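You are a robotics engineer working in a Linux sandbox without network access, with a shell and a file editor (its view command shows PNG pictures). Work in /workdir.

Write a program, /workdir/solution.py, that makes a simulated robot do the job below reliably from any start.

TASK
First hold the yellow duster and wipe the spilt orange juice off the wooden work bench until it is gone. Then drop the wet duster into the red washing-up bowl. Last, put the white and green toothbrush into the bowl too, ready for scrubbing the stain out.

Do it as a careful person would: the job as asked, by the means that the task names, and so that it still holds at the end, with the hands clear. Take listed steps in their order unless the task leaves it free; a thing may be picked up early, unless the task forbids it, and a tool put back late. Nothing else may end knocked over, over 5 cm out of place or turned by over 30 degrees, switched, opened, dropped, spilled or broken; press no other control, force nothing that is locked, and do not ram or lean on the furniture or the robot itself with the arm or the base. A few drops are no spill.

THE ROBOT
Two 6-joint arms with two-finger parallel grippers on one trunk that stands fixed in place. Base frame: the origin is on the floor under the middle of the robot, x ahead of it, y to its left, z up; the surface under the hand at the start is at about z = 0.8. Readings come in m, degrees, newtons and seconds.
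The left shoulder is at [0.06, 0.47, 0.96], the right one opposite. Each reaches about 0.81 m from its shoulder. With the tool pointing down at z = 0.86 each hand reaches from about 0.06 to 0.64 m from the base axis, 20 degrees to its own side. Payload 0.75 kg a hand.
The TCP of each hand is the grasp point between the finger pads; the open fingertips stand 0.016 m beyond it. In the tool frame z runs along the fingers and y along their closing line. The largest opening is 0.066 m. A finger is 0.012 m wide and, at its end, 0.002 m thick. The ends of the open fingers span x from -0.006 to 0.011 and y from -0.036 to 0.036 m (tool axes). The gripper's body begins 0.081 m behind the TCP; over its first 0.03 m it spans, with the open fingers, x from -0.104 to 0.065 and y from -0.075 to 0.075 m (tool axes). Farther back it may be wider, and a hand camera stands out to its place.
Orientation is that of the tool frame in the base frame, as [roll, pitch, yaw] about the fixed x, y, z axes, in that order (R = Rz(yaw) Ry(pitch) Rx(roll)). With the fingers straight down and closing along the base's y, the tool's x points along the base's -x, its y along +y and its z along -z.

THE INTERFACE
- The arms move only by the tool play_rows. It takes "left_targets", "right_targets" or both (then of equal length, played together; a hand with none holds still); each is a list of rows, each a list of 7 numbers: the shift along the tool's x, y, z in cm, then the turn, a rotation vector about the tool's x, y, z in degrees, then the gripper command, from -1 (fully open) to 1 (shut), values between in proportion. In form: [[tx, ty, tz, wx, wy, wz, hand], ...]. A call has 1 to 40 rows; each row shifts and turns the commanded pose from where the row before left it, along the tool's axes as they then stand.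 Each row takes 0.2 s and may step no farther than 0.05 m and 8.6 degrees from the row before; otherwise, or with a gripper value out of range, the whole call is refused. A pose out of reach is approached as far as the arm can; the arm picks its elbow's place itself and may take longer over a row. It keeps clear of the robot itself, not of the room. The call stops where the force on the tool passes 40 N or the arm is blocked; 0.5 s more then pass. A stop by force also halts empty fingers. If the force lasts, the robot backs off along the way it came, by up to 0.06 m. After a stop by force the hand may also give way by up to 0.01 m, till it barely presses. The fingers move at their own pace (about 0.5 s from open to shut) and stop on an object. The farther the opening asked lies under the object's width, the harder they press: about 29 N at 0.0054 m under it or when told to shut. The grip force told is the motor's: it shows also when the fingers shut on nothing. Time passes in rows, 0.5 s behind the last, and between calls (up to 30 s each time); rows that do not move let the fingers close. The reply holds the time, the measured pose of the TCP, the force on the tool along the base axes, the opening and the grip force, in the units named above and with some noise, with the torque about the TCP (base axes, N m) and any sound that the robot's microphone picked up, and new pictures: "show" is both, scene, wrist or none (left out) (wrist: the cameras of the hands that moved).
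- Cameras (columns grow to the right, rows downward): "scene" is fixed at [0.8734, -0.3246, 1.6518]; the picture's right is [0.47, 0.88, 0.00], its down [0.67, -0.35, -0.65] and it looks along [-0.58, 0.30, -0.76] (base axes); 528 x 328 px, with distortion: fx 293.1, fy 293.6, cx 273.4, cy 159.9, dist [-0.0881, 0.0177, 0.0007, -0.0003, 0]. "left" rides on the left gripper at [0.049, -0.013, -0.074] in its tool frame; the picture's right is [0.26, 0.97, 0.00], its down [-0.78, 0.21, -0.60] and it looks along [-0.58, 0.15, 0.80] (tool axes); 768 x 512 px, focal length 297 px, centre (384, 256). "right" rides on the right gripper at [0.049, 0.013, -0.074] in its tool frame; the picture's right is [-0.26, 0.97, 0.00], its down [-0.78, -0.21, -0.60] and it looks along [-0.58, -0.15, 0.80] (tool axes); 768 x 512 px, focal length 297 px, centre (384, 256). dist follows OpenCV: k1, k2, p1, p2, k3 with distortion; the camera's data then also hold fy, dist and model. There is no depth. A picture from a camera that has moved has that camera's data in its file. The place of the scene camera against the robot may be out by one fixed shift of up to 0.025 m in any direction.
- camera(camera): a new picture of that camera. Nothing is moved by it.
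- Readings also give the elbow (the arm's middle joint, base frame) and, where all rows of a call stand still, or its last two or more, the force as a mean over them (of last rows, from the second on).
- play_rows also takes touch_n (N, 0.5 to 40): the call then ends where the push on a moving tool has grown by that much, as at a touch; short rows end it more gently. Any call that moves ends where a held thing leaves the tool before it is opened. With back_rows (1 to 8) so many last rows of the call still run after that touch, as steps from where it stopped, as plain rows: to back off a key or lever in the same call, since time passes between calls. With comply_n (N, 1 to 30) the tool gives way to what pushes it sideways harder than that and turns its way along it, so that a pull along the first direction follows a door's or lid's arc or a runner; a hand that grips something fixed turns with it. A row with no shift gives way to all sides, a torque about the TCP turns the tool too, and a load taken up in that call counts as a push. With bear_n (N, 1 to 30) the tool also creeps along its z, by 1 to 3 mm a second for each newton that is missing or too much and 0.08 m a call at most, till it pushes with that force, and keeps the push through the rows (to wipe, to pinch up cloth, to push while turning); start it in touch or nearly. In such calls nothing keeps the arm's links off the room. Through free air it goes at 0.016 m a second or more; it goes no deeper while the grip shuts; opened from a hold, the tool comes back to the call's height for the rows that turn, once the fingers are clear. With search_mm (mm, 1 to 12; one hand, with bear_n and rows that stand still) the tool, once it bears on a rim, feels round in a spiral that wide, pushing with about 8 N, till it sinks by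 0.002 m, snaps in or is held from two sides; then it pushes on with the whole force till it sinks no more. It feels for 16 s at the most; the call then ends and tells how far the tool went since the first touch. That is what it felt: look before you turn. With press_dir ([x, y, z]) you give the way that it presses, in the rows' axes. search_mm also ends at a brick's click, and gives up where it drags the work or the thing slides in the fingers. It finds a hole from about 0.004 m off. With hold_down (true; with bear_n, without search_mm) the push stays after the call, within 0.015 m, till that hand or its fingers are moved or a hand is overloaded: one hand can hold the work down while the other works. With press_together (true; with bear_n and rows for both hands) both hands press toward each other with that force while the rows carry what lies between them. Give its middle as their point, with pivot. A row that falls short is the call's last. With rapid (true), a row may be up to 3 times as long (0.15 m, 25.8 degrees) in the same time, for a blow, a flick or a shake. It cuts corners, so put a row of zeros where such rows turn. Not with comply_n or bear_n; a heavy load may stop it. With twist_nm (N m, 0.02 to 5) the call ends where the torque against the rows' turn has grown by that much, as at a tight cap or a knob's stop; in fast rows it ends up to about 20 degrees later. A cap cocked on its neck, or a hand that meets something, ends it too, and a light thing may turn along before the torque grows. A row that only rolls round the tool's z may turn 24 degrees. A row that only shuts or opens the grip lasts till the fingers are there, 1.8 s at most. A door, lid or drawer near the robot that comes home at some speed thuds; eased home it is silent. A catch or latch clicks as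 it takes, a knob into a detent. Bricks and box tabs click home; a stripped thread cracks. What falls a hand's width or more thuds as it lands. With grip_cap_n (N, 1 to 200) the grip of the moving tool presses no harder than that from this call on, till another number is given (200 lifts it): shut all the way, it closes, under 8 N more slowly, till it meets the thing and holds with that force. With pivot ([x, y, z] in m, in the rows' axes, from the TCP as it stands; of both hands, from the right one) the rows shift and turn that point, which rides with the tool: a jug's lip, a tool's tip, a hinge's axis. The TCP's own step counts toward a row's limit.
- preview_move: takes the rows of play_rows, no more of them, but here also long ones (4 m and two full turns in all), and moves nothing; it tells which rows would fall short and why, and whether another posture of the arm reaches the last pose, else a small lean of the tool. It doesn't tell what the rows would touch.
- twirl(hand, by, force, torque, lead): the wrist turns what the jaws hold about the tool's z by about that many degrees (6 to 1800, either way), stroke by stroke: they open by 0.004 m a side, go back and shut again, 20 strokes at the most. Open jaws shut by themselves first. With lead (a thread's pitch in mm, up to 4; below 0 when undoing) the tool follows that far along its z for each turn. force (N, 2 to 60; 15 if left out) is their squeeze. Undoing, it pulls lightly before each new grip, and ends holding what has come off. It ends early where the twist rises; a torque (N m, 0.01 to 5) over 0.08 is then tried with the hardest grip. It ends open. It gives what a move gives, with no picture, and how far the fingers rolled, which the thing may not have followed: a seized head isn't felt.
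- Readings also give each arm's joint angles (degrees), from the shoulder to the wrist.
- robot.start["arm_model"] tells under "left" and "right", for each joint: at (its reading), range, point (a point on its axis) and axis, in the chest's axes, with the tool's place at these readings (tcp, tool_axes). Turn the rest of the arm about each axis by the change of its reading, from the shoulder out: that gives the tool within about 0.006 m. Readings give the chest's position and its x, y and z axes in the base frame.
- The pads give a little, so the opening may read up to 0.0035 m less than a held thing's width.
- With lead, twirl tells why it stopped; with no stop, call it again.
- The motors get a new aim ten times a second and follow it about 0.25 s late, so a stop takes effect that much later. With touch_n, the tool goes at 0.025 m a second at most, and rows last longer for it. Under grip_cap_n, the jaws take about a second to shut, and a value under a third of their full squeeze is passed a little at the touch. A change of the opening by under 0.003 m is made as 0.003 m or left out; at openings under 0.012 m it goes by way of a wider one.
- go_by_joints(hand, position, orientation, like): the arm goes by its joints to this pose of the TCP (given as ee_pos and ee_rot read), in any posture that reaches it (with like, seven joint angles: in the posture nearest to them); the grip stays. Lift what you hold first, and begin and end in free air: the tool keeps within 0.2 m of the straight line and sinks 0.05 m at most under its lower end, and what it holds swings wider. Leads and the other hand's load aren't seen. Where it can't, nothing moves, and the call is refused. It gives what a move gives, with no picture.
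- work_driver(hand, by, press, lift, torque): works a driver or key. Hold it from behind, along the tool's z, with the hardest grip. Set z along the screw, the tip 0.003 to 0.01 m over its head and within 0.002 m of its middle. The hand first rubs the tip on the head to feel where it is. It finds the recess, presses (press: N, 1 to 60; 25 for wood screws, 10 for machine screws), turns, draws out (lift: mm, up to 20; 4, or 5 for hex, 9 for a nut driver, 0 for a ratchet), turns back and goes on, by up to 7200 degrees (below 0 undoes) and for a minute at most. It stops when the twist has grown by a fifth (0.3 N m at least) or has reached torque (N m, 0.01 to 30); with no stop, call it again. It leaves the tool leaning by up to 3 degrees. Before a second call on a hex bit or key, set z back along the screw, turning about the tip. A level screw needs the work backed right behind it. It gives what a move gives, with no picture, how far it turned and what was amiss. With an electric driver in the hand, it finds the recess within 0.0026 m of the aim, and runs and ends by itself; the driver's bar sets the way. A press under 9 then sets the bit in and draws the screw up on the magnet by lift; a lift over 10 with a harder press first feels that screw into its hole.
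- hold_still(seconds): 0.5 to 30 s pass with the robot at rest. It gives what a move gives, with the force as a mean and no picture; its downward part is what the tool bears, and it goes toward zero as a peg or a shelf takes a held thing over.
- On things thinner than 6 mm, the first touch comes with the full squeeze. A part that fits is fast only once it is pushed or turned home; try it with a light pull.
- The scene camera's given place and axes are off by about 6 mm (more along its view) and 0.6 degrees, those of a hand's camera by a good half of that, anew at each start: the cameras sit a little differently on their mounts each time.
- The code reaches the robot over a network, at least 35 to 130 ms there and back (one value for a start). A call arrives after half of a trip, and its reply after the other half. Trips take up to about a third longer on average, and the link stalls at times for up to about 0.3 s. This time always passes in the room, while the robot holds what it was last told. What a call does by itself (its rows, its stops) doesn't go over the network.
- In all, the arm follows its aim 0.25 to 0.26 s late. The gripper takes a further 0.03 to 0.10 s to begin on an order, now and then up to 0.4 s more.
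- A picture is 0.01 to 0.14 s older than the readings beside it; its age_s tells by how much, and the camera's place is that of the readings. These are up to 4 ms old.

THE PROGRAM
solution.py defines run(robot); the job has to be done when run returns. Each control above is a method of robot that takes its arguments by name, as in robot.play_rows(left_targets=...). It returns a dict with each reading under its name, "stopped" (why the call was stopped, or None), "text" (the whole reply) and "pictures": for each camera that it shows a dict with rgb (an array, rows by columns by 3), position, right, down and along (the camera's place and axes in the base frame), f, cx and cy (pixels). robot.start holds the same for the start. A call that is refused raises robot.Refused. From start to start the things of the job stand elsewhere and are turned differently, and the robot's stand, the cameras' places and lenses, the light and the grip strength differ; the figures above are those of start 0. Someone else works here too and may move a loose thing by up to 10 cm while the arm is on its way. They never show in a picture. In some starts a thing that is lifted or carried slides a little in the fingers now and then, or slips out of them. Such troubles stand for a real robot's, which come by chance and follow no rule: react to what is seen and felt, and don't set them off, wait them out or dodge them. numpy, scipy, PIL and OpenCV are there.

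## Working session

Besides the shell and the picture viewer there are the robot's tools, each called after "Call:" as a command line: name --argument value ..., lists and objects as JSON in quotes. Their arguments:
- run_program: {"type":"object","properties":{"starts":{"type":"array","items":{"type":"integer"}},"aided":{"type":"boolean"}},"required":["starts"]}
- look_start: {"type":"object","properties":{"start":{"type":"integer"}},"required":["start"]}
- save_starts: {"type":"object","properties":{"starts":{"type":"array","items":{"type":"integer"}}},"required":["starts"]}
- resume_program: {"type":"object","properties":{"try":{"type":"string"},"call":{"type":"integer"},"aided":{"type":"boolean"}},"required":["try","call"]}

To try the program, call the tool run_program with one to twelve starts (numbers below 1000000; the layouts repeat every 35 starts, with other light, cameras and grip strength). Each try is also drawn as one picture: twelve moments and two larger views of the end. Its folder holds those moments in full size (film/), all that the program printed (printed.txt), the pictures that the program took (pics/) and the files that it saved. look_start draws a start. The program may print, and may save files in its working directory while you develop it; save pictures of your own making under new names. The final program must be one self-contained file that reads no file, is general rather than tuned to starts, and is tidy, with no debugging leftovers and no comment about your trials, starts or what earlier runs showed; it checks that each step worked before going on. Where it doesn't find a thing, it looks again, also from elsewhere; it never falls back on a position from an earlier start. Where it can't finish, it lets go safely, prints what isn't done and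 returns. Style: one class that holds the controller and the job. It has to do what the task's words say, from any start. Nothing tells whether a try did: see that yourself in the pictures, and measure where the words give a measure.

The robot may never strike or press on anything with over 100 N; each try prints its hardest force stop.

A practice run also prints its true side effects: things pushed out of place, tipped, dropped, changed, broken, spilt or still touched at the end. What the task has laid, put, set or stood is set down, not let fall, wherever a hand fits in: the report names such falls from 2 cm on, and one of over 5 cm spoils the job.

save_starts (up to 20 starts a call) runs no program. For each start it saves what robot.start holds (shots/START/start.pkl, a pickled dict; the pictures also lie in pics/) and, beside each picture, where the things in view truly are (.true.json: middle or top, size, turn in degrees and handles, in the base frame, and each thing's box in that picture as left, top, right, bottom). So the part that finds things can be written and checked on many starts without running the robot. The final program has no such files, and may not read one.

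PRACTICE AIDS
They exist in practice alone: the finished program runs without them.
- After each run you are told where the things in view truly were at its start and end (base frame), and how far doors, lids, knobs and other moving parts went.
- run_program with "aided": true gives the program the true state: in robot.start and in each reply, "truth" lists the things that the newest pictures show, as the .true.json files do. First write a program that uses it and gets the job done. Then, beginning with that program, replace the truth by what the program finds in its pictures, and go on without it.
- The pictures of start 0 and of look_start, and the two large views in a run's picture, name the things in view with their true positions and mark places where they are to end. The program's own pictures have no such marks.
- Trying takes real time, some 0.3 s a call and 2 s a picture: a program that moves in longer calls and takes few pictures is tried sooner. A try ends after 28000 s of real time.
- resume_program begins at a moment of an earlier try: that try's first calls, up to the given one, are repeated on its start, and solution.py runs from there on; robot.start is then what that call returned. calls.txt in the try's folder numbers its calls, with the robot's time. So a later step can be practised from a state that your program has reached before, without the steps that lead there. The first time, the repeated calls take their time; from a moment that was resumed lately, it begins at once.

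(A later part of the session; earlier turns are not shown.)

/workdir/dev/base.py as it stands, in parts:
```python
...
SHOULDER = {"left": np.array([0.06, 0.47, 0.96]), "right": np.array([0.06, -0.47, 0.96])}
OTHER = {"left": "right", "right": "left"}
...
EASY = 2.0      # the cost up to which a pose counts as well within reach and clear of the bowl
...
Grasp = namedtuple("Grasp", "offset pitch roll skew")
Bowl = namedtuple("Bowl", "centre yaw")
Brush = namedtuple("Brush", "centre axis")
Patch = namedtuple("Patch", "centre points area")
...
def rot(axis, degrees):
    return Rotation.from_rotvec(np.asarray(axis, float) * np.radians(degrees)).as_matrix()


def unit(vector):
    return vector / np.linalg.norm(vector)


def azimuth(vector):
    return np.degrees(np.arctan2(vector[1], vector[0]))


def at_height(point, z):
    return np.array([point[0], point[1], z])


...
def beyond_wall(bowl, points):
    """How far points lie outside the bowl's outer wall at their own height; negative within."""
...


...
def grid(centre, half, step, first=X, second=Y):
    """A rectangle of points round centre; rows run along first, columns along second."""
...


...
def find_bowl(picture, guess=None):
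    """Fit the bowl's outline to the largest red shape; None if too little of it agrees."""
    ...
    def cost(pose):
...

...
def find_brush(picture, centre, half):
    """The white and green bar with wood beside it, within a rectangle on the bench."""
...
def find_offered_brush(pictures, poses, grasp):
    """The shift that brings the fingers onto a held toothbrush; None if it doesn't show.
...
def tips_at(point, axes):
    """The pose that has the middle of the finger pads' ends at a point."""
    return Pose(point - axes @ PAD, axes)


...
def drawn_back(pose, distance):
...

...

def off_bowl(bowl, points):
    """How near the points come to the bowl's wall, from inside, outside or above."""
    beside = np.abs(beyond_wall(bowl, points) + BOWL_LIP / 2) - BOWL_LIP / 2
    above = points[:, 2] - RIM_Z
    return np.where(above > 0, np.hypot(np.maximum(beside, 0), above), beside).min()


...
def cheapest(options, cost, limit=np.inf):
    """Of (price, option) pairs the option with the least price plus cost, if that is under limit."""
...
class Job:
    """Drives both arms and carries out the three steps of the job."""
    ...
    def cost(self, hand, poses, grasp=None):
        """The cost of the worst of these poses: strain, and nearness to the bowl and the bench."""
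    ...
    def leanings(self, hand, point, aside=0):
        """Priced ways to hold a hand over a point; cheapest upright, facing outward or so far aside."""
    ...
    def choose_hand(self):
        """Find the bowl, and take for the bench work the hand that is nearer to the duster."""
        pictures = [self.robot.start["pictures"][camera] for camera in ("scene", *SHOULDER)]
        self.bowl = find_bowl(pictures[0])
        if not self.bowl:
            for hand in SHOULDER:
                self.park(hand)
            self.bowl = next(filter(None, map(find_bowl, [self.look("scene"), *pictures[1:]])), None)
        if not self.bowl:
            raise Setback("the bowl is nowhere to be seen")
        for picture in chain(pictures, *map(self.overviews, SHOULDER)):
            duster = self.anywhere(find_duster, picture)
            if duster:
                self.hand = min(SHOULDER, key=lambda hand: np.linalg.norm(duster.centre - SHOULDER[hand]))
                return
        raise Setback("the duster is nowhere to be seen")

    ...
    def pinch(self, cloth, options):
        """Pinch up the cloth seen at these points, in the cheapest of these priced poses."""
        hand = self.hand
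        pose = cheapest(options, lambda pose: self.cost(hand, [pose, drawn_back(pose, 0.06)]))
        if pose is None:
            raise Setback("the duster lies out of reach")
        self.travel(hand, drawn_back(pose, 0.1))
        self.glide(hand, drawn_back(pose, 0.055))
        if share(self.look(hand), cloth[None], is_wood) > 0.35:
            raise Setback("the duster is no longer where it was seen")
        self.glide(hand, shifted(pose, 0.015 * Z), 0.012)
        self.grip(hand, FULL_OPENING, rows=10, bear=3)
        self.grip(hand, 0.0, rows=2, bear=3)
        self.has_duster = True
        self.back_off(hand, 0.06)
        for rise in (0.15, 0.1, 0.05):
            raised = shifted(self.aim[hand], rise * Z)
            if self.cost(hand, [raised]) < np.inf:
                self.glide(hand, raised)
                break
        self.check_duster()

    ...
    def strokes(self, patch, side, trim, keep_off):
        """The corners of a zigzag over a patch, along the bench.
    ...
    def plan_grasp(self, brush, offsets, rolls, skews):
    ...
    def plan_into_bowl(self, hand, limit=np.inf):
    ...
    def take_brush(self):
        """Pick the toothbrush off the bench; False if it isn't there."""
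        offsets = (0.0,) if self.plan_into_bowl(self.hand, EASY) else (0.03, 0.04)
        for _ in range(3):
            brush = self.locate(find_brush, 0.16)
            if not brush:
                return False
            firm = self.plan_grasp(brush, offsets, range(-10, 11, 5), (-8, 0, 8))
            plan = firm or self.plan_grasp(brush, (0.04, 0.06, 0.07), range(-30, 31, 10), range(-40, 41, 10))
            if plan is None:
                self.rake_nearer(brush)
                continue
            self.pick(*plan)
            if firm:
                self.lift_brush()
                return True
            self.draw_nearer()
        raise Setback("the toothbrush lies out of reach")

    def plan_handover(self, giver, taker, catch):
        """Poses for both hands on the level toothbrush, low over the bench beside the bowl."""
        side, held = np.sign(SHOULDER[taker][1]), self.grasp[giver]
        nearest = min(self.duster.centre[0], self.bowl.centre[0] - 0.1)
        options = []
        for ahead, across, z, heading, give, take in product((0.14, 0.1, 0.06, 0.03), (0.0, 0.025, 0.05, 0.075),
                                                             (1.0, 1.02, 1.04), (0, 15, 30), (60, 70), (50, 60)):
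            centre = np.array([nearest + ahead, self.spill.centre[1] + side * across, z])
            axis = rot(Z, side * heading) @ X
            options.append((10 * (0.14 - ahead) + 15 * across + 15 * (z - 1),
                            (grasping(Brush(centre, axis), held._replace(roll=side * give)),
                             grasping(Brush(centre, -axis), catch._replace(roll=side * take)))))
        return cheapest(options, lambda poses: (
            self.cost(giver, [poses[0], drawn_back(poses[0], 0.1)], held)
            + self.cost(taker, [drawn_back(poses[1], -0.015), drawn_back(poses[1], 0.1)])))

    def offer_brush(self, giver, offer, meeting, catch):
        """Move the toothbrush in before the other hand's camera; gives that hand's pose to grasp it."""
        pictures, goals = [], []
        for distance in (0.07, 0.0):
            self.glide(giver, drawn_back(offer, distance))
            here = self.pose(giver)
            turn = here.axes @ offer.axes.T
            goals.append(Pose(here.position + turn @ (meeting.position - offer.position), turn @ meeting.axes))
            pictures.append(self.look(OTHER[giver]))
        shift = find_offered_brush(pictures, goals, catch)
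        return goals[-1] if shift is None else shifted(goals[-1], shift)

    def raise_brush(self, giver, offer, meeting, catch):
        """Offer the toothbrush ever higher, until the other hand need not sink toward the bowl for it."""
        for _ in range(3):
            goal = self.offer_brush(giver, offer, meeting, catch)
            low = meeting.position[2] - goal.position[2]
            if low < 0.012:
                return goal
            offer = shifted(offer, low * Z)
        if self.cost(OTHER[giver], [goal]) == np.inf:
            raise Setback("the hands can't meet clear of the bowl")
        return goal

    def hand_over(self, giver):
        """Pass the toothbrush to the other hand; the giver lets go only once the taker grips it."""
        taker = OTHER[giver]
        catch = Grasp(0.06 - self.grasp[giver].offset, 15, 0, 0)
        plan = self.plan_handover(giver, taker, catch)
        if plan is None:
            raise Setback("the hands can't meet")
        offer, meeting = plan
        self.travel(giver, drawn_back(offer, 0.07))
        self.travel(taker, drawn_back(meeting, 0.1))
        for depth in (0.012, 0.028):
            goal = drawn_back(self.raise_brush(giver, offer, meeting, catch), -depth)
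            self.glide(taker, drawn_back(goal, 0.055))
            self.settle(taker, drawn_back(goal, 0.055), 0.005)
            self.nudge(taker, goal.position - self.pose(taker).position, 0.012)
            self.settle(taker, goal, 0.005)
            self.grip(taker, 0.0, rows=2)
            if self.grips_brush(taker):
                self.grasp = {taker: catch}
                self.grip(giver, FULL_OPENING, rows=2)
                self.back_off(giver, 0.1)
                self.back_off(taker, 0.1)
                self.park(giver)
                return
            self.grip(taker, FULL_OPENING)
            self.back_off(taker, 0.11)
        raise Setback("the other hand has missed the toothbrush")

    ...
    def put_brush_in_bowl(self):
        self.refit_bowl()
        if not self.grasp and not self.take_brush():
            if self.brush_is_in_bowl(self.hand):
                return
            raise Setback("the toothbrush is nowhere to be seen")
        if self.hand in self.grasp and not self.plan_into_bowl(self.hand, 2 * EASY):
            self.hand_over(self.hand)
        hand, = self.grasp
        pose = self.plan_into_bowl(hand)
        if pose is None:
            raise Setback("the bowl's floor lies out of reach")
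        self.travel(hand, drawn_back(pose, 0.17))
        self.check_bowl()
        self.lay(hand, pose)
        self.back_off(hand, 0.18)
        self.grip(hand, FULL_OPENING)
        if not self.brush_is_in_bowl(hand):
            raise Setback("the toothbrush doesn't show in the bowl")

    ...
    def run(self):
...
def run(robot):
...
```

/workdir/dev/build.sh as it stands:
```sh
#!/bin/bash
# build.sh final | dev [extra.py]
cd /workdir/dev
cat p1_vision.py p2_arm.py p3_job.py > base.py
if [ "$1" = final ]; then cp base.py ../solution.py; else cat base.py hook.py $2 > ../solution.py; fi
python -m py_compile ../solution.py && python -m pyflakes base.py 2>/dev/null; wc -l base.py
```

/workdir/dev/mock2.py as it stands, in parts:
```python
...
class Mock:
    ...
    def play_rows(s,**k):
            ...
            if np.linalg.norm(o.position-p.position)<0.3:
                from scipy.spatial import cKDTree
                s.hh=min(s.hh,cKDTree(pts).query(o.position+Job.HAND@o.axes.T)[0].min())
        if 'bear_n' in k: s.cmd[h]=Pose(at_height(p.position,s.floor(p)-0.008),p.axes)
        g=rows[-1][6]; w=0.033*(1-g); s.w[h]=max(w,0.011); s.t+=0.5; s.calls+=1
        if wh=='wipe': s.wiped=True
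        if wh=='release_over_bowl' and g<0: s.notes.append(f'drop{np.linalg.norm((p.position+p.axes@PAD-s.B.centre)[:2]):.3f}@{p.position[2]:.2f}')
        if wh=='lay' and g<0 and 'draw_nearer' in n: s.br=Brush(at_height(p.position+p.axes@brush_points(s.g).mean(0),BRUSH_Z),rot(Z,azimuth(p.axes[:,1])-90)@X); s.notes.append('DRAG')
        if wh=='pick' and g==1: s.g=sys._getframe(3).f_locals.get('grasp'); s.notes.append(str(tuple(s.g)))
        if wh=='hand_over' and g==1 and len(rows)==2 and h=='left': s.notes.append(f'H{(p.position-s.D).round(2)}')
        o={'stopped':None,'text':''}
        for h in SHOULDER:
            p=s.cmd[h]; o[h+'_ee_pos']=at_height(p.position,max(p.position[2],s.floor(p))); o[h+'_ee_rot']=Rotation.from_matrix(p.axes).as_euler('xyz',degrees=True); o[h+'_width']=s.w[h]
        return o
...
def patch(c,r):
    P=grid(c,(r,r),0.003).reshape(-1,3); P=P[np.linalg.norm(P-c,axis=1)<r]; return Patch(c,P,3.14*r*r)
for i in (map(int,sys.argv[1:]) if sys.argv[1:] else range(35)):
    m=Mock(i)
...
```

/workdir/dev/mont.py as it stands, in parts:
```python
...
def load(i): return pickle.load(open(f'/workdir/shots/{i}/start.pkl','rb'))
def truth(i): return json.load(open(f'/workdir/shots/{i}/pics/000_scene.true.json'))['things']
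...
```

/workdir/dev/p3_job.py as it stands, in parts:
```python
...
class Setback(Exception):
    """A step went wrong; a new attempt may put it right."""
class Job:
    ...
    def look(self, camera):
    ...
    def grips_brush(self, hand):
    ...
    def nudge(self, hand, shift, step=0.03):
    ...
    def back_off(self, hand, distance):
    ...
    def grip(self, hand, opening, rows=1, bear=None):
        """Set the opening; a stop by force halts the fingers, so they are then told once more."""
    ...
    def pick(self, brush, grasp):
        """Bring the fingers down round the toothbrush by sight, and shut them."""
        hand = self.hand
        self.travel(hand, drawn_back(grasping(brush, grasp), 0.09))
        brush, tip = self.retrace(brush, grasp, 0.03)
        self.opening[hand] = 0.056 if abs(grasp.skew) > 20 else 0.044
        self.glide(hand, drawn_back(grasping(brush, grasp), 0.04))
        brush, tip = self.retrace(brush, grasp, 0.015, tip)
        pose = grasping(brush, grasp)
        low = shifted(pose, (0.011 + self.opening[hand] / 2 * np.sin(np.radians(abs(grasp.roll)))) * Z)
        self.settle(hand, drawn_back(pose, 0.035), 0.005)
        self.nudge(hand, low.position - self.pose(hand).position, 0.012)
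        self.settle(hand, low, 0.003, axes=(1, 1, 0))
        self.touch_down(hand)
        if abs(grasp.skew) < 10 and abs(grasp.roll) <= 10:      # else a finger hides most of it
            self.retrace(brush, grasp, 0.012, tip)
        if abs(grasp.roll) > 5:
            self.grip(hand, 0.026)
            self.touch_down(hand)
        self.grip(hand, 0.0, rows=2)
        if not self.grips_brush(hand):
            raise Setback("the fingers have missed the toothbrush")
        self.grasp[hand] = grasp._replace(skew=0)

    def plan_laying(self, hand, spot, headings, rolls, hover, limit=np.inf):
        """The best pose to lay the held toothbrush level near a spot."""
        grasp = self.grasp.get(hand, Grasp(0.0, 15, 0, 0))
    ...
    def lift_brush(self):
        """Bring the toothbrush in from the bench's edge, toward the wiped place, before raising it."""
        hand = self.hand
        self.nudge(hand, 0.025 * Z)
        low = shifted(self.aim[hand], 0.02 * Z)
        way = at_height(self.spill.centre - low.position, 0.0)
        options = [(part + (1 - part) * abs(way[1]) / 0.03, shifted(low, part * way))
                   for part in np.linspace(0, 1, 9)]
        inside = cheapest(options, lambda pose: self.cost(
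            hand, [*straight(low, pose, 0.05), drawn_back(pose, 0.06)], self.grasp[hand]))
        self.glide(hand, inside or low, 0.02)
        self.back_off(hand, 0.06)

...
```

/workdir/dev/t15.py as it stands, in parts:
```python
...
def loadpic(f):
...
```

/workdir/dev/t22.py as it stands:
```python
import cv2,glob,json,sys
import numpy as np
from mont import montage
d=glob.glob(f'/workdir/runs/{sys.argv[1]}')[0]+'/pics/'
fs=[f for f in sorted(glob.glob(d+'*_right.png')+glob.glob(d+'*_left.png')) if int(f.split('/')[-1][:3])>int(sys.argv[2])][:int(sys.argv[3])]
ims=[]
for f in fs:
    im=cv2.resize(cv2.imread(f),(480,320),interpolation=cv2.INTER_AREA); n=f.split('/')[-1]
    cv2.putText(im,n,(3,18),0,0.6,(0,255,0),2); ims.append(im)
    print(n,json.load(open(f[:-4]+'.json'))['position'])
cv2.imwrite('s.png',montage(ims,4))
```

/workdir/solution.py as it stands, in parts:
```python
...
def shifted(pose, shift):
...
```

Call:
resume_program --try "030_start1248" --call 75

```text
start 1248: the program ran to its end; ended at 127 s after 5 calls; force stops 0; side effects: none; picture: runs/031_start1248/film.png
truly, at the start (base frame, m): yellow duster middle [0.291, -0.093, 0.814], its own corners [[0.394, -0.061, 0.802], [0.368, -0.13, 0.81], [0.176, -0.159, 0.788], [0.276, 0.003, 0.801]], 32% lying open; washing up bowl middle [0.42, 0.17, 0.875], turned -90.0 degrees; old toothbrush middle [0.525, -0.202, 0.808], turned -158.0 degrees; clothes peg middle [0.27, 0.41, 0.805], turned -111.0 degrees
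truly, at the end (base frame, m): yellow duster middle [0.425, 0.151, 0.825], its own corners [[0.46, 0.131, 0.805], [0.421, 0.118, 0.805], [0.398, 0.045, 0.81], [0.431, 0.238, 0.811]], 24% lying open; washing up bowl middle [0.42, 0.17, 0.875], turned -90.0 degrees; old toothbrush middle [0.54, -0.231, 0.808], turned -169.0 degrees; left bench drawer middle [0.465, -0.051, 0.677], slid to 0.0 (shut 0.0, open 0.32); clothes peg middle [0.27, 0.41, 0.805], turned -111.0 degrees; middle bench drawer middle [0.85, -0.051, 0.677], slid to 0.0 (shut 0.0, open 0.32)
truly, parts that move: left bench drawer slides from 0 (shut) to 320 (open) mm: 0 at the start, 0 to 0 on the way, 0 at the end; middle bench drawer slides from 0 (shut) to 320 (open) mm: 0 at the start, 0 to 0 on the way, 0 at the end
[0 t119.2] rot [179.9, 15.7, -163.3] finger line [-0.288  0.958  0.002] z [ 0.259  0.079 -0.963]
[1 t125.1] time: 125.1
left_ee_pos: [0.2987, 0.4712, 1.1084]
left_ee_rot: [-179.2, 9.9, -179.8]
left_wrist_force: [0.4, -0.9, -0.1]
left_mean force: [0.62, -0.04, 0.11]
left_ft_torque: [0.0, -0.01, 0.01]
left_width: 0.0659
left_finger_force: 0.2
left_joint angles: [-1.1, -28.5, 0.0, 108.3, 0.9, 90.4, -0.9]
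left_elbow: [-0.0308, 0.468, 1.2521]
right_ee_pos: [0.5118, -0.233, 0.8147]
right_ee_rot: [179.4, 15.8, -165.3]
right_wrist_force: [-10.0, -6.2, 16.4]
right_mean force: [-10.12, -5.89, 16.86]
right_ft_torque: [0.44, 0.22, -0.33]
right_width: 0.0317
right_finger_force: 23.0
right_joint angles: [28.9, 32.6, 0.0, 92.7, -5.1, 39.3, 17.7]
right_elbow: [0.2451, -0.367, 1.181]
right joints allow a turn about the tool's z of: [160.0, -190.0]
chest position: [-0.0005, 0.0001, 0.96]
chest axes: [[1.0, 0.0, 0.0005], [0.0, 1.0, 0.0], [-0.0005, 0.0, 1.0]]
[4 t126.4] time: 126.4
left_ee_pos: [0.2987, 0.4712, 1.1084]
left_ee_rot: [-179.2, 9.9, -179.8]
left_wrist_force: [0.1, -0.8, 0.5]
left_mean force: [0.53, -0.13, -0.15]
left_ft_torque: [0.0, 0.0, 0.02]
left_width: 0.0659
left_finger_force: 0.2
left_joint angles: [-1.1, -28.5, 0.0, 108.3, 0.9, 90.4, -0.9]
left_elbow: [-0.0308, 0.468, 1.2521]
right_ee_pos: [0.5118, -0.2331, 0.8147]
right_ee_rot: [179.4, 15.8, -165.4]
right_wrist_force: [-10.7, -6.5, 16.0]
right_mean force: [-10.41, -5.89, 16.16]
right_ft_torque: [0.4, 0.25, -0.28]
right_width: 0.0314
right_finger_force: 23.2
right_joint angles: [28.9, 32.6, 0.0, 92.7, -5.1, 39.4, 17.7]
right_elbow: [0.2451, -0.367, 1.181]
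right joints allow a turn about the tool's z of: [160.0, -190.0]
chest position: [-0.0005, 0.0001, 0.96]
chest axes: [[1.0, 0.0, 0.0005], [0.0, 1.0, 0.0], [-0.0005, 0.0, 1.0]]
```

```bash
cd /workdir/dev && ls ../runs/031_start1248/pics | tail -8; python - <<'E'
import cv2,glob,numpy as np
fs=sorted(glob.glob('/workdir/runs/031_start1248/pics/*_right.png'))
a=cv2.imread('/workdir/runs/030_start1248/pics/090_right.png')[100:330,240:540]; b=cv2.imread(fs[-1])[100:330,240:540]
im=np.hstack([a,b]); im=(255*(im/255)**0.7).astype(np.uint8)
cv2.imwrite('s.png',cv2.resize(im,None,fx=2,fy=2,interpolation=cv2.INTER_CUBIC))
E
grep -h "pick" ../runs/02[2-7]*/log.txt | grep -E " R2 | L2 " | grep "grip<pick" | awk '{print $5,$6,$7}' | head -50 | column -c 200
```

```text
094_right.json
094_right.png
097_right.json
097_right.png
098_scene.json
098_scene.png
100_right.json
100_right.pngbash: column: command not found
```

View /workdir/dev/s.png

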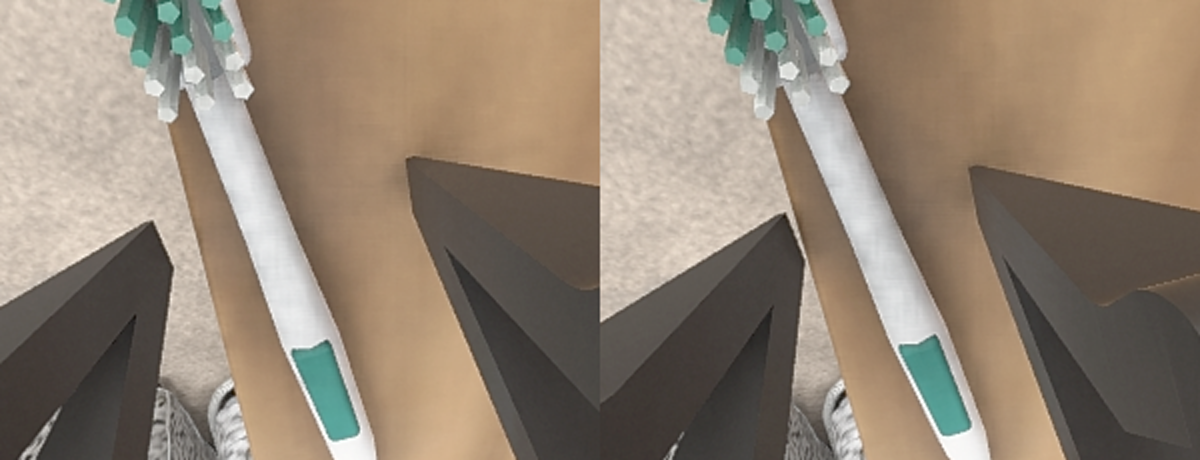

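```bash
cd /workdir/dev && grep -h "grip<pick" ../runs/02[0-7]*/log.txt | grep -E " [RL]2 " | grep -oE "F\[[^]]*\] w[0-9.]+" | tr '\n' ' '; echo; python - <<'E'
s=open('p3_job.py').read()
old='''        self.grip(hand, 0.0, rows=2)
        if not self.grips_brush(hand):
            raise Setback("the fingers have missed the toothbrush")
'''
new='''        self.grip(hand, 0.0, rows=2)
        for _ in range(8):                                      # a finger may catch on the bench's edge
            if self.reading[hand + "_width"] > 0.014:
                self.nudge(hand, 0.003 * Z)
        if not self.grips_brush(hand):
            raise Setback("the fingers have missed the toothbrush")
'''
assert s.count(old)==1; open('p3_job.py','w').write(s.replace(old,new))
E
cat > dev8.py <<'E'

def _dev(job,spy):
    job.hand=hand='right'; self=job
    job.bowl=find_bowl(job.look('scene')); job.spill=Patch(np.array([0.529,-0.105,0.8]),np.zeros((1,3)),0.003)
    self.grip(hand, 0.0, rows=2)
    for _ in range(8):
        if self.reading[hand + "_width"] > 0.014:
            self.nudge(hand, 0.003 * Z)
    job.look(hand)
    job.grasp[hand]=Grasp(0.03,15,0,0); job.lift_brush(); job.look(hand)
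E
./build.sh dev dev8.py
```

```text
F[-5,-2,6] w10.9 F[-16,-6,9] w10.9 F[4,2,8] w10.8 F[-3,-2,13] w10.9 F[0,0,9] w11.0 F[-13,-5,9] w10.8 F[0,-1,8] w10.8 F[1,0,8] w10.8 F[-4,2,12] w10.8 F[1,-1,9] w10.9 F[-13,-6,10] w12.3 F[-5,-5,8] w11.0 F[6,5,0] w14.1 F[-24,-12,9] w10.9 F[-6,-1,11] w11.0 F[-9,-7,9] w10.9 F[-4,-4,7] w10.9 F[-17,-4,9] w11.1 F[3,0,8] w10.9 F[2,2,9] w10.9 F[2,-1,9] w10.9 F[-22,-10,8] w10.9 F[3,4,0] w21.3 F[-15,-8,8] w10.9 F[6,1,12] w10.8 F[-2,3,12] w10.8 F[-7,-2,11] w10.8 F[-8,0,9] w10.8 F[-15,-9,8] w11.0 F[-10,-3,8] w11.0 F[16,3,0] w34.3 F[2,0,-1] w11.2 F[-14,-2,8] w10.9 F[10,8,1] w27.1 F[8,6,0] w10.9 F[-6,-3,11] w10.9 F[-8,-6,9] w10.8 F[2,0,13] w11.2 F[-8,-7,16] w11.2 F[-10,-1,9] w10.9 F[-3,0,6] w10.9 F[-2,2,10] w11.2 F[-30,-9,8] w10.8 F[-10,-3,8] w10.7 
1255 base.py
```

Call:
resume_program --try "030_start1248" --call 75

```text
start 1248: the program ran to its end; ended at 133 s after 12 calls; force stops 0; side effects: toothbrush is still touched; picture: runs/032_start1248/film.png
truly, at the start (base frame, m): yellow duster middle [0.291, -0.093, 0.814], its own corners [[0.394, -0.061, 0.802], [0.368, -0.13, 0.81], [0.176, -0.159, 0.788], [0.276, 0.003, 0.801]], 32% lying open; washing up bowl middle [0.42, 0.17, 0.875], turned -90.0 degrees; old toothbrush middle [0.525, -0.202, 0.808], turned -158.0 degrees; clothes peg middle [0.27, 0.41, 0.805], turned -111.0 degrees
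truly, at the end (base frame, m): yellow duster middle [0.425, 0.151, 0.825], its own corners [[0.46, 0.131, 0.805], [0.421, 0.118, 0.805], [0.398, 0.045, 0.81], [0.431, 0.238, 0.811]], 24% lying open; washing up bowl middle [0.42, 0.17, 0.875], turned -90.0 degrees; old toothbrush middle [0.536, -0.14, 0.89], turned -170.0 degrees; left bench drawer middle [0.465, -0.051, 0.677], slid to 0.0 (shut 0.0, open 0.32); clothes peg middle [0.27, 0.41, 0.805], turned -111.0 degrees; clothes peg middle [0.34, 0.406, 0.805], turned -103.0 degrees; clothes peg middle [0.41, 0.402, 0.805], turned -75.0 degrees; middle bench drawer middle [0.85, -0.051, 0.677], slid to 0.0 (shut 0.0, open 0.32)
truly, parts that move: left bench drawer slides from 0 (shut) to 320 (open) mm: 0 at the start, 0 to 0 on the way, 0 at the end; middle bench drawer slides from 0 (shut) to 320 (open) mm: 0 at the start, 0 to 0 on the way, 0 at the end
```

```bash
cd /workdir/dev && cat ../runs/032*/log.txt | cut -c1-170;  python - <<'E'
import cv2,glob,numpy as np
fs=sorted(glob.glob('/workdir/runs/032_start1248/pics/*_right.png'))
im=np.hstack([cv2.imread(f)[0:400,200:560] for f in fs[-2:]]); im=(255*(im/255)**0.7).astype(np.uint8)
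cv2.imwrite('s.png',cv2.resize(im,None,fx=1.3,fy=1.3,interpolation=cv2.INTER_CUBIC))
E
```

```text
1 _dev scene
      find_bowl -> Bowl([0.404 0.168],88)
2 grip<_dev R2 t125.3 [512,-233,815] F[-10,-5,16] w31.7 q[29,33,93,-5,39,18]
3 glide<nudge<_dev R1 t126.1 [512,-233,815] F[-10,-5,13] w31.4 q[29,33,93,-5,39,18]
4 glide<nudge<_dev R1 t126.9 [512,-234,815] F[-9,-5,11] w31.4 q[29,33,93,-5,39,18]
5 glide<nudge<_dev R1 t127.7 [512,-237,815] F[-6,-5,8] w24.6 q[29,33,93,-5,40,17]
6 glide<nudge<_dev R1 t128.6 [513,-241,816] F[-5,-8,7] w14.4 q[28,32,92,-6,40,17]
7 glide<nudge<_dev R1 t129.4 [513,-242,816] F[-4,-8,2] w11.2 q[28,32,92,-6,41,16]
8 _dev right
9 glide<nudge<lift_brush R1 t130.4 [505,-237,823] F[-1,0,-10] w10.9 q[29,32,92,-5,44,16]
      cheapest -> Pose([ 0.525 -0.137  0.874],z[ 0.26  0.08 -0.96],h17)
10 glide<lift_brush<_dev R5 t132.0 [524,-140,865] F[-16,-13,0] w10.9 q[37,39,69,-6,57,23]
11 glide<back_off<lift_brush R2 t133.0 [510,-145,899] F[1,0,-8] w10.9 q[38,36,69,-6,64,24]
12 _dev right
```

View /workdir/dev/s.png

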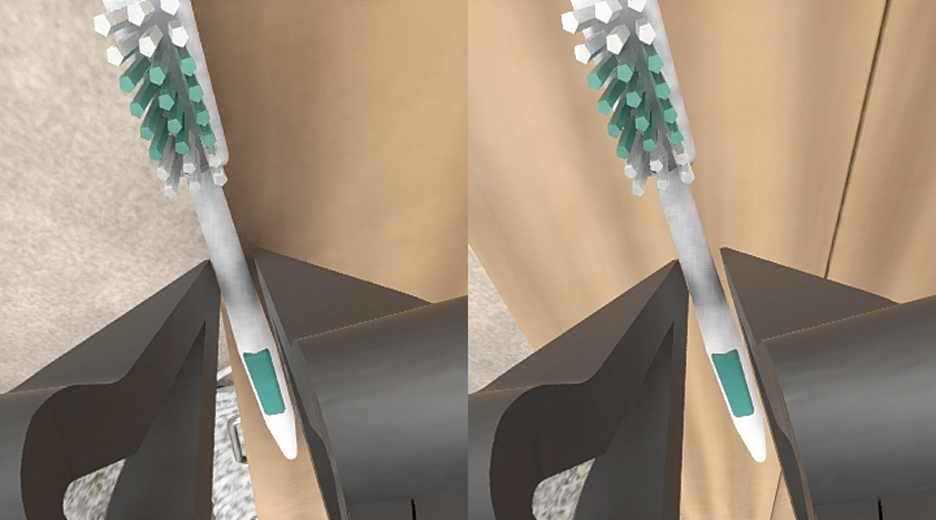

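```bash
cd /workdir/dev && sed -i 's/_width"\] > 0.014:/_width"] > 0.013:/' p3_job.py && cat p1_vision.py p2_arm.py p3_job.py > base.py && python t22.py '030*1250' 74 8 && grep -n "^EASY" p1_vision.py && cat > t28.py <<'E'
from base import *
from t15 import loadpic
from mont import load
import glob,time
class R: start=load(25)
j=Job(R); j.hand='left'; d='/workdir/runs/030_start1250/pics/'
j.bowl=find_bowl(loadpic(d+'000_scene.png')); print(j.bowl)
for f in sorted(glob.glob(d+'*_left.png')):
    if int(f.split('/')[-1][:3])>74:
        b=find_brush(loadpic(f),np.array([0.62,0.5,0.8]),(0.19,0.17))
        if b: print(f[-12:],b.centre.round(3),round(azimuth(b.axis)),(j.plan_grasp(b,(0.0,),range(-10,11,5),(-8,0,8)) or [0,0])[1])
for off in (0,0.03):
  for pitch in range(0,41,5):
    j.grasp={'left':Grasp(off,pitch,0,0)}; t=time.time(); p=j.plan_into_bowl('left')
    print(off,pitch,p and round(j.cost('left',[drawn_back(p,x) for x in np.linspace(0,.17,4)],j.grasp['left']),1),round(time.time()-t,1),end=' | ')
E
python t28.py
```

```text
077_left.png [0.3007, 0.6698, 1.2037]
081_left.png [0.5096, 0.4884, 1.0157]
084_left.png [0.5921, 0.5723, 0.9619]
086_left.png [0.6029, 0.5678, 0.9165]
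094_left.png [0.4891, 0.4834, 1.0145]
097_left.png [0.5975, 0.3931, 0.9208]
099_left.png [0.5984, 0.4184, 0.8852]
106_left.png [0.5964, 0.4439, 0.8544]
29:EASY = 2.0      # the cost up to which a pose counts as well within reach and clear of the bowl
Bowl(centre=array([0.42004315, 0.78820766, 0.8       ]), yaw=np.float64(89.81081726552895))
077_left.png [0.631 0.497 0.806] 97 Grasp(offset=0.0, pitch=10, roll=5, skew=0)
081_left.png [0.642 0.501 0.806] 96 Grasp(offset=0.0, pitch=10, roll=10, skew=0)
084_left.png [0.646 0.481 0.806] 97 Grasp(offset=0.0, pitch=15, roll=10, skew=0)
086_left.png [0.595 0.513 0.806] 97 Grasp(offset=0.0, pitch=20, roll=-5, skew=0)
094_left.png [0.581 0.528 0.806] 97 Grasp(offset=0.0, pitch=30, roll=-5, skew=0)
097_left.png [0.575 0.539 0.806] 97 Grasp(offset=0.0, pitch=35, roll=0, skew=0)
099_left.png [0.574 0.542 0.806] 97 Grasp(offset=0.0, pitch=35, roll=0, skew=0)
106_left.png [0.574 0.55  0.806] 97 Grasp(offset=0.0, pitch=40, roll=0, skew=0)
0 0 0.1 0.1 | 0 5 0.0 0.1 | 0 10 0.3 0.1 | 0 15 0.4 0.1 | 0 20 0.3 0.1 | 0 25 1.4 0.5 | 0 30 2.2 0.6 | 0 35 4.0 0.5 | 0 40 None 0.5 | 0.03 0 0.4 0.2 | 0.03 5 0.4 0.1 | 0.03 10 0.4 0.1 | 0.03 15 1.0 0.5 | 0.03 20 2.2 0.6 | 0.03 25 2.3 0.6 | 0.03 30 5.0 0.5 | 0.03 35 None 0.5 | 0.03 40 None 0.5 | 
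```

View /workdir/dev/s.png

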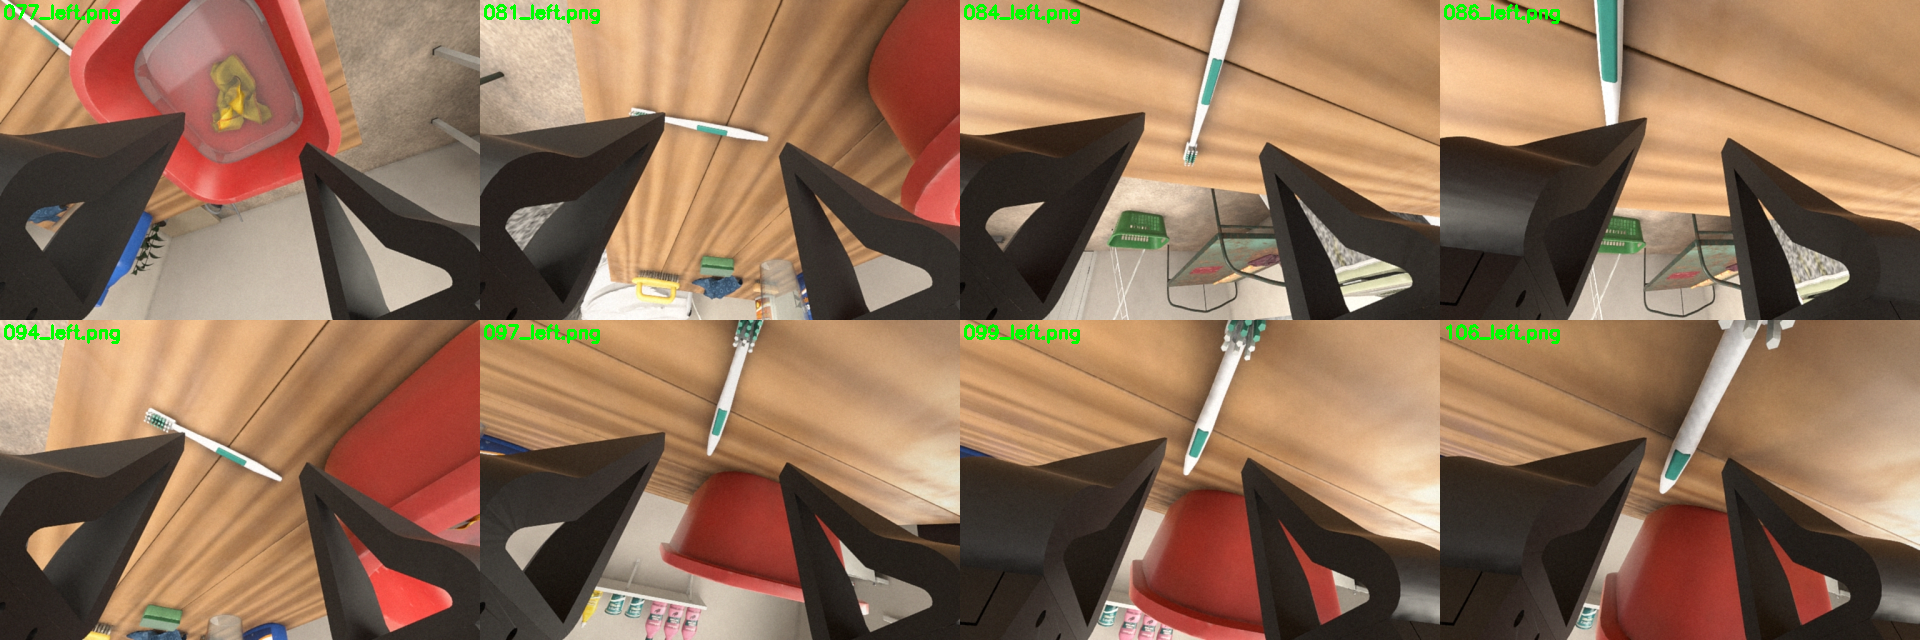

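```bash
cd /workdir/dev && python - <<'E'
s=open('p3_job.py').read()
def rep(old,new):
    global s
    assert s.count(old)==1,old; s=s.replace(old,new)
rep('''        offsets = (0.0,) if self.plan_into_bowl(self.hand, EASY) else (0.03, 0.04)
        for _ in range(3):
''','''        hand = self.hand
        offsets = (0.0,) if self.plan_into_bowl(hand, EASY) else (0.03, 0.04)
        for last_round in (False, False, True):
''')
rep('''            if firm:
                self.lift_brush()
''','''            if firm and (last_round or self.plan_into_bowl(hand, 2 * EASY) or self.plan_handover(hand)):
                self.lift_brush()
''')
rep('''    def plan_handover(self, giver, taker, catch):
        """Poses for both hands on the level toothbrush, low over the bench beside the bowl."""
        side, held = np.sign(SHOULDER[taker][1]), self.grasp[giver]
''','''    def plan_handover(self, giver):
        """Poses for both hands on the level toothbrush, low over the bench beside the bowl."""
        taker, held = OTHER[giver], self.grasp[giver]
        side, catch = np.sign(SHOULDER[taker][1]), catching(held)
''')
rep('''    def offer_brush(self, giver, offer, meeting, catch):''','''    def offer_brush(self, giver, offer, meeting):''')
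rep('''find_offered_brush(pictures, goals, catch)''','''find_offered_brush(pictures, goals, catching(self.grasp[giver]))''')
rep('''    def raise_brush(self, giver, offer, meeting, catch):''','''    def raise_brush(self, giver, offer, meeting):''')
rep('''self.offer_brush(giver, offer, meeting, catch)''','''self.offer_brush(giver, offer, meeting)''')
rep('''    def hand_over(self, giver):''','''    def hand_over(self, giver, offer, meeting):''')
rep('''        catch = Grasp(0.06 - self.grasp[giver].offset, 15, 0, 0)
        plan = self.plan_handover(giver, taker, catch)
        if plan is None:
            raise Setback("the hands can't meet")
        offer, meeting = plan
''','')
rep('''self.raise_brush(giver, offer, meeting, catch)''','''self.raise_brush(giver, offer, meeting)''')
rep('''self.grasp = {taker: catch}''','''self.grasp = {taker: catching(self.grasp[giver])}''')
rep('''            self.hand_over(self.hand)
''','''            handover = self.plan_handover(self.hand)
            if handover:
                self.hand_over(self.hand, *handover)
''')
open('p3_job.py','w').write(s)
s=open('p2_arm.py').read()
rep('''def off_bowl(bowl, points):''','''def catching(grasp):
    """How the other hand, coming from the other end, takes over a toothbrush that is held so."""
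    return Grasp(0.06 - grasp.offset, 15, 0, 0)


def off_bowl(bowl, points):''')
open('p2_arm.py','w').write(s)

s=open('mock2.py').read()
head,tail=s.split("for i in (map(int,sys.argv[1:])")
head=head.replace("        if wh=='pick' and g==1:","        if wh=='rake_nearer' and g<0: s.br=Brush(s.br.centre+0.08*unit(at_height(j.spill.centre-s.br.centre,0)),s.br.axis); s.notes.append('RAKE')\n        if wh=='pick' and g==1:")
head+='''
import os
def dist_bowl(B,pts): return beyond_wall(B,at_height(pts,0.8) if pts.ndim==1 else pts).min()
for n in range(int(sys.argv[1]),int(sys.argv[2])):
    i=n%35; rng=np.random.default_rng(n); m=Mock(i); D0=m.D.copy(); spill=at_height(D0+[0.238,-0.012,0]+[*rng.normal(0,0.008,2),0],0.8)
    m.B=Bowl(m.B.centre+[*rng.normal(0,0.008,2),0],m.B.yaw)
    def shove(): return rng.uniform(0.04,0.1)*rot(Z,rng.uniform(0,360))@X
    while True:
        b=Brush(m.br.centre+shove(),rot(Z,rng.uniform(-20,20))@m.br.axis); pts=b.centre+np.linspace(-.09,.09,10)[:,None]*b.axis
        if b.centre[1]>D0[1]-0.145 and beyond_wall(m.B,pts).min()>0.0: break
    moved=b; D=D0
    if n%3==0:
        while True:
            D=D0+shove()
            if D[1]>D0[1]-0.08 and D[0]>D0[0]-0.04 and beyond_wall(m.B,D)[0]>0.05: break
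    base.find_bowl=lambda p,g=None:m.B
    base.find_duster=lambda *a:patch(D,0.08)
    base.find_spill=lambda *a:None if m.wiped else patch(spill,0.046)
    base.find_offered_brush=lambda *a:None
    base.free_end=lambda *a:None
    base.find_brush=lambda *a:m.br
    base.trace_brush=lambda p,g,l:(g,0.178)
    base.share=lambda p,pts,t:0.0 if pts.shape[0]==1 else 1.0
    def dib(*a): m.br=moved; return True,[]
    base.duster_in_bowl=dib; base.brush_in_bowl=lambda *a:True
    out=[]; base.print=out.append
    j=Job(m); j.run()
    bad=[o for o in out if not o.startswith('Done')]
    print(n,i,'BAD' if bad else 'ok',moved.centre[:2].round(2),round(azimuth(moved.axis)),'room',m.minroom[0],m.minroom[1],m.broom,'edge',m.edge[:2],'hh',round(m.hh,3),[x for x in m.notes if x[0] in '(DR'],bad[:1],bad[-1:],flush=True)
'''
open('mock3.py','w').write(head)
E
cat p1_vision.py p2_arm.py p3_job.py > base.py; python -m pyflakes base.py; export OMP_NUM_THREADS=1 OPENBLAS_NUM_THREADS=1; (timeout 560 python mock3.py 0 105 > o1.txt 2>&1 &  timeout 560 python mock3.py 105 210 > o2.txt 2>&1; wait); wc -l o1.txt o2.txt; grep -hv " ok " o1.txt o2.txt | cut -c1-260
```

```text
  105 o1.txt
  105 o2.txt
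  210 total
48 13 BAD [ 0.7  -0.12] -2 room 0.005 regroup (9,) edge (9,) hh 0.122 [] ['Setback: the juice lies out of reach'] ['NOT done: put the toothbrush into the bowl']
111 6 BAD [ 0.74 -0.11] -71 room 0.006 view (9,) edge (9,) hh 9 [] ['Setback: the juice lies out of reach'] ['NOT done: put the toothbrush into the bowl']
python3.13: No module named pyflakes
```

```bash
cd /workdir/dev && python - <<'E'
s=open('p3_job.py').read()
old='''                self.hand = min(SHOULDER, key=lambda hand: np.linalg.norm(duster.centre - SHOULDER[hand]))
'''
new='''                side = duster.centre + (duster.centre - self.bowl.centre) / 2
                self.hand = min(SHOULDER, key=lambda hand: np.linalg.norm(side - SHOULDER[hand]))
'''
assert s.count(old)==1; s=s.replace(old,new)
old='"""Find the bowl, and take for the bench work the hand that is nearer to the duster."""'
new='"""Find the bowl, and take for the bench work the hand nearest to the duster\'s side of it."""'
assert s.count(old)==1; s=s.replace(old,new)
open('p3_job.py','w').write(s)
E
cat p1_vision.py p2_arm.py p3_job.py > base.py; python mock3.py 48 49 | cut -c1-200; python mock3.py 111 112 | cut -c1-200
echo; echo lowest room; cat o1.txt o2.txt | grep " ok " | sed 's/.*room \(-\?[0-9.]*\) \([a-z_]*\) /\1 \2 &/' | sort -g | head -9 | cut -c1-230
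echo lowest brush room; cat o1.txt o2.txt | grep " ok " | sed "s/.*room [-0-9.]* [a-z_]* (\([-0-9.]*\),/\1 &/" | sort -g | head -5 | cut -c1-230
echo lowest edge; cat o1.txt o2.txt | grep " ok " | sed "s/.*edge (\([-0-9.]*\),/\1 &/" | sort -g | head -5 | cut -c1-230; grep -c DRAG o1.txt o2.txt; grep -c RAKE o1.txt o2.txt
```

```text
48 13 ok [ 0.7  -0.12] -2 room 0.028 pinch (0.031, 'lay') edge (0.093, 'hand_over') hh 0.029 ['(0.04, 40, 5, 8)'] [] []
111 6 BAD [ 0.74 -0.11] -71 room 0.03 pinch (9,) edge (9,) hh 9 [] ['Setback: the toothbrush lies out of reach'] ['NOT done: put the toothbrush into the bowl']

lowest room
0.007 lift_brush 184 9 ok [ 0.66 -0.09] -7 room 0.007 lift_brush (0.007, 'lift_brush') edge (0.091, 'hand_over') hh 0.029 ['(0.03, 40, 10, 8)'] [] []
0.011 draw_nearer 165 25 ok [0.7  0.56] -90 room 0.011 draw_nearer (0.022, 'draw_nearer') edge (0.105, 'lift_brush') hh 9 ['(0.04, 20, -20, -10)', 'DRAG', '(0.0, 15, 0, 0)'] [] []
0.012 put_brush_in_bowl 66 31 ok [ 0.73 -0.17] -107 room 0.012 put_brush_in_bowl (0.018, 'lay') edge (0.115, 'lift_brush') hh 9 ['(0.04, 40, -10, -20)', 'DRAG', '(0.03, 20, 0, 0)'] [] []
0.013 wipe 192 17 ok [ 0.69 -0.21] -38 room 0.013 wipe (0.024, 'lift_brush') edge (0.083, 'hand_over') hh 0.029 ['(0.04, 30, 10, 8)'] [] []
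0.015 wipe 19 19 ok [ 0.59 -0.12] -83 room 0.015 wipe (0.024, 'hand_over') edge (0.09, 'hand_over') hh 0.028 ['(0.03, 30, -5, -8)'] [] []
0.016 put_brush_in_bowl 14 14 ok [ 0.5  -0.29] -159 room 0.016 put_brush_in_bowl (0.02, 'lay') edge (0.142, 'lift_brush') hh 0.07 ['(0.03, 15, 0, 0)'] [] []
0.016 put_brush_in_bowl 195 20 ok [ 0.49 -0.29] 15 room 0.016 put_brush_in_bowl (0.021, 'lay') edge (0.119, 'lift_brush') hh 9 ['(0.03, 15, 0, 0)'] [] []
0.017 wipe 187 12 ok [ 0.57 -0.26] 82 room 0.017 wipe (0.026, 'lay') edge (0.099, 'hand_over') hh 0.028 ['(0.03, 15, 0, 0)'] [] []
0.019 pick 121 16 ok [ 0.67 -0.13] 158 room 0.019 pick (0.022, 'lift_brush') edge (0.077, 'hand_over') hh 0.029 ['(0.04, 30, 10, 8)'] [] []
lowest brush room
0.007 184 9 ok [ 0.66 -0.09] -7 room 0.007 lift_brush (0.007, 'lift_brush') edge (0.091, 'hand_over') hh 0.029 ['(0.03, 40, 10, 8)'] [] []
0.014 25 25 ok [0.65 0.54] -55 room 0.02 wipe (0.014, 'put_brush_in_bowl') edge (0.182, 'lift_brush') hh 9 ['(0.0, 5, 10, 8)'] [] []
0.017 95 25 ok [0.57 0.51] -89 room 0.024 put_brush_in_bowl (0.017, 'lay') edge (0.127, 'lift_brush') hh 9 ['(0.0, 30, 0, 0)'] [] []
0.018 66 31 ok [ 0.73 -0.17] -107 room 0.012 put_brush_in_bowl (0.018, 'lay') edge (0.115, 'lift_brush') hh 9 ['(0.04, 40, -10, -20)', 'DRAG', '(0.03, 20, 0, 0)'] [] []
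0.019 15 15 ok [ 0.56 -0.01] 94 room 0.031 lay (0.019, 'lift_brush') edge (0.098, 'hand_over') hh 0.029 ['(0.03, 35, -5, -8)'] [] []
lowest edge
0.047 114 9 ok [ 0.6  -0.24] -6 room 0.026 lay (0.026, 'lay') edge (0.047, 'lift_brush') hh 0.028 ['(0.03, 15, 0, 0)'] [] []
0.048 178 3 ok [ 0.65 -0.23] 11 room 0.023 put_brush_in_bowl (0.025, 'lay') edge (0.048, 'hand_over') hh 0.029 ['(0.03, 20, 0, 0)'] [] []
0.053 44 9 ok [ 0.68 -0.21] -16 room 0.026 lay (0.026, 'lay') edge (0.053, 'lift_brush') hh 0.029 ['(0.03, 30, 5, 8)'] [] []
0.058 13 13 ok [ 0.7  -0.16] 4 room 0.026 lay (0.026, 'lay') edge (0.058, 'hand_over') hh 0.029 ['(0.03, 40, 5, 0)'] [] []
0.06 40 5 ok [ 0.7  -0.23] 3 room 0.02 lay (0.02, 'lay') edge (0.06, 'hand_over') hh 0.029 ['(0.03, 35, 0, 0)'] [] []
o1.txt:12
o2.txt:17
o1.txt:1
o2.txt:1
```

```bash
cd /workdir/dev && python - <<'E'
s=open('p3_job.py').read()
old='''        self.nudge(hand, 0.025 * Z)
        low = shifted(self.aim[hand], 0.02 * Z)
'''
new='''        self.back_off(hand, 0.028)
        low = drawn_back(self.aim[hand], 0.022)
'''
assert s.count(old)==1; open('p3_job.py','w').write(s.replace(old,new))
E
./build.sh final; md5sum ../solution.py; awk 'length>120' ../solution.py | wc -l
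export OMP_NUM_THREADS=1 OPENBLAS_NUM_THREADS=1; (timeout 560 python mock3.py 175 280 > o1.txt 2>&1 &  timeout 560 python mock3.py 280 385 > o2.txt 2>&1; wait); cat o1.txt o2.txt | wc -l; grep -hv " ok " o1.txt o2.txt | cut -c1-260
cat o1.txt o2.txt | grep " ok " | sed 's/.*room \(-\?[0-9.]*\) \([a-z_]*\) /\1 \2 &/' | sort -g | head -5 | cut -c1-230;  cat o1.txt o2.txt | grep " ok " | sed "s/.*room [-0-9.]* [a-z_]* (\([-0-9.]*\),/\1 &/" | sort -g | head -3 | cut -c1-230
```

```text
1260 base.py
55d577063b5a89842702bb0dbf60e9af  ../solution.py
0
210
289 9 BAD [ 0.56 -0.16] -17 room 0.034 lay (9,) edge (9,) hh 0.088 [] ['Setback: the juice lies out of reach'] ['NOT done: put the toothbrush into the bowl']
0.005 pick 255 10 ok [ 0.7  -0.14] 173 room 0.005 pick (0.008, 'lift_brush') edge (0.078, 'hand_over') hh 0.029 ['(0.04, 35, 10, 8)'] [] []
0.008 pick 184 9 ok [ 0.66 -0.09] -7 room 0.008 pick (0.012, 'lift_brush') edge (0.091, 'hand_over') hh 0.029 ['(0.03, 40, 10, 8)'] [] []
0.013 wipe 192 17 ok [ 0.69 -0.21] -38 room 0.013 wipe (0.029, 'lift_brush') edge (0.082, 'hand_over') hh 0.029 ['(0.04, 30, 10, 8)'] [] []
0.015 wipe 249 4 ok [ 0.75 -0.28] -156 room 0.015 wipe (0.026, 'lay') edge (0.071, 'hand_over') hh 0.029 ['(0.03, 40, 0, 0)'] [] []
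0.015 wipe 375 25 ok [0.7  0.46] -87 room 0.015 wipe (0.024, 'draw_nearer') edge (0.103, 'lift_brush') hh 9 ['(0.04, 10, 20, 10)', 'DRAG', '(0.0, 35, 10, 8)', 'DRAG', '(0.0, 25, 5, 8)'] [] []
0.008 255 10 ok [ 0.7  -0.14] 173 room 0.005 pick (0.008, 'lift_brush') edge (0.078, 'hand_over') hh 0.029 ['(0.04, 35, 10, 8)'] [] []
0.012 184 9 ok [ 0.66 -0.09] -7 room 0.008 pick (0.012, 'lift_brush') edge (0.091, 'hand_over') hh 0.029 ['(0.03, 40, 10, 8)'] [] []
0.02 180 5 ok [ 0.62 -0.26] -10 room 0.02 lay (0.02, 'lay') edge (0.099, 'lift_brush') hh 0.028 ['(0.03, 15, 0, 0)'] [] []
```

```bash
cd /workdir/dev && cat > t29.py <<'E'
from base import *
from mont import truth,load
def patch(c,r):
    P=grid(c,(r,r),0.003).reshape(-1,3); P=P[np.linalg.norm(P-c,axis=1)<r]; return Patch(c,P,3.14*r*r)
rng=np.random.default_rng(289); print('offsets in 289: spill',rng.normal(0,0.008,2).round(3),'bowl',rng.normal(0,0.008,2).round(3))
for i in (9,3,6,22,5):
    class R: start=load(i)
    T={t['name']:t for t in truth(i)}; j=Job(R); j.hand='right'; b=T['washing up bowl']; j.bowl=Bowl(at_height(b['centre'],0.8),b['yaw'])
    row=[]
    for dx,dy in ((0,0),(0.015,0),(0,0.015),(0.015,0.015),(0,0.03),(0.03,0.03)):
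        P=patch(at_height(np.array(T['yellow duster']['centre'])+[0.238+dx,-0.012+dy,0],0.8),0.046)
        options=[]
        for trim in (0.0,0.012,0.024,0.036,0.05,0.08):
            c=j.strokes(P,1,trim,0.035); c.insert(0,c[0]+[-0.05,0,0.16])
            options+=[(pr+trim/0.01,(trim,[tips_at(x,a) for x in c])) for pr,a in j.leanings('right',P.centre)]
        p=cheapest(options,lambda o:j.cost('right',o[1]))
        row.append(p and (p[0],round(float(j.cost('right',p[1])),1)))
    print(i,row)
E
python t29.py
```

```text
offsets in 289: spill [0.008 0.019] bowl [-0.002 -0.006]
9 [(0.036, 4.0), (0.05, 4.2), (0.05, 4.8), (0.05, 6.5), None, None]
3 [(0.05, 1.6), (0.05, 2.9), (0.05, 2.6), (0.05, 3.5), (0.08, 7.4), None]
6 [(0.012, 2.3), (0.012, 2.3), (0.012, 2.9), (0.024, 2.6), (0.024, 2.6), (0.05, 3.0)]
22 [(0.0, 1.1), (0.0, 1.9), (0.0, 2.0), (0.012, 1.7), (0.012, 3.0), (0.036, 2.2)]
5 [(0.0, 2.5), (0.0, 2.8), (0.012, 2.5), (0.012, 4.1), (0.024, 3.8), (0.036, 4.5)]
```

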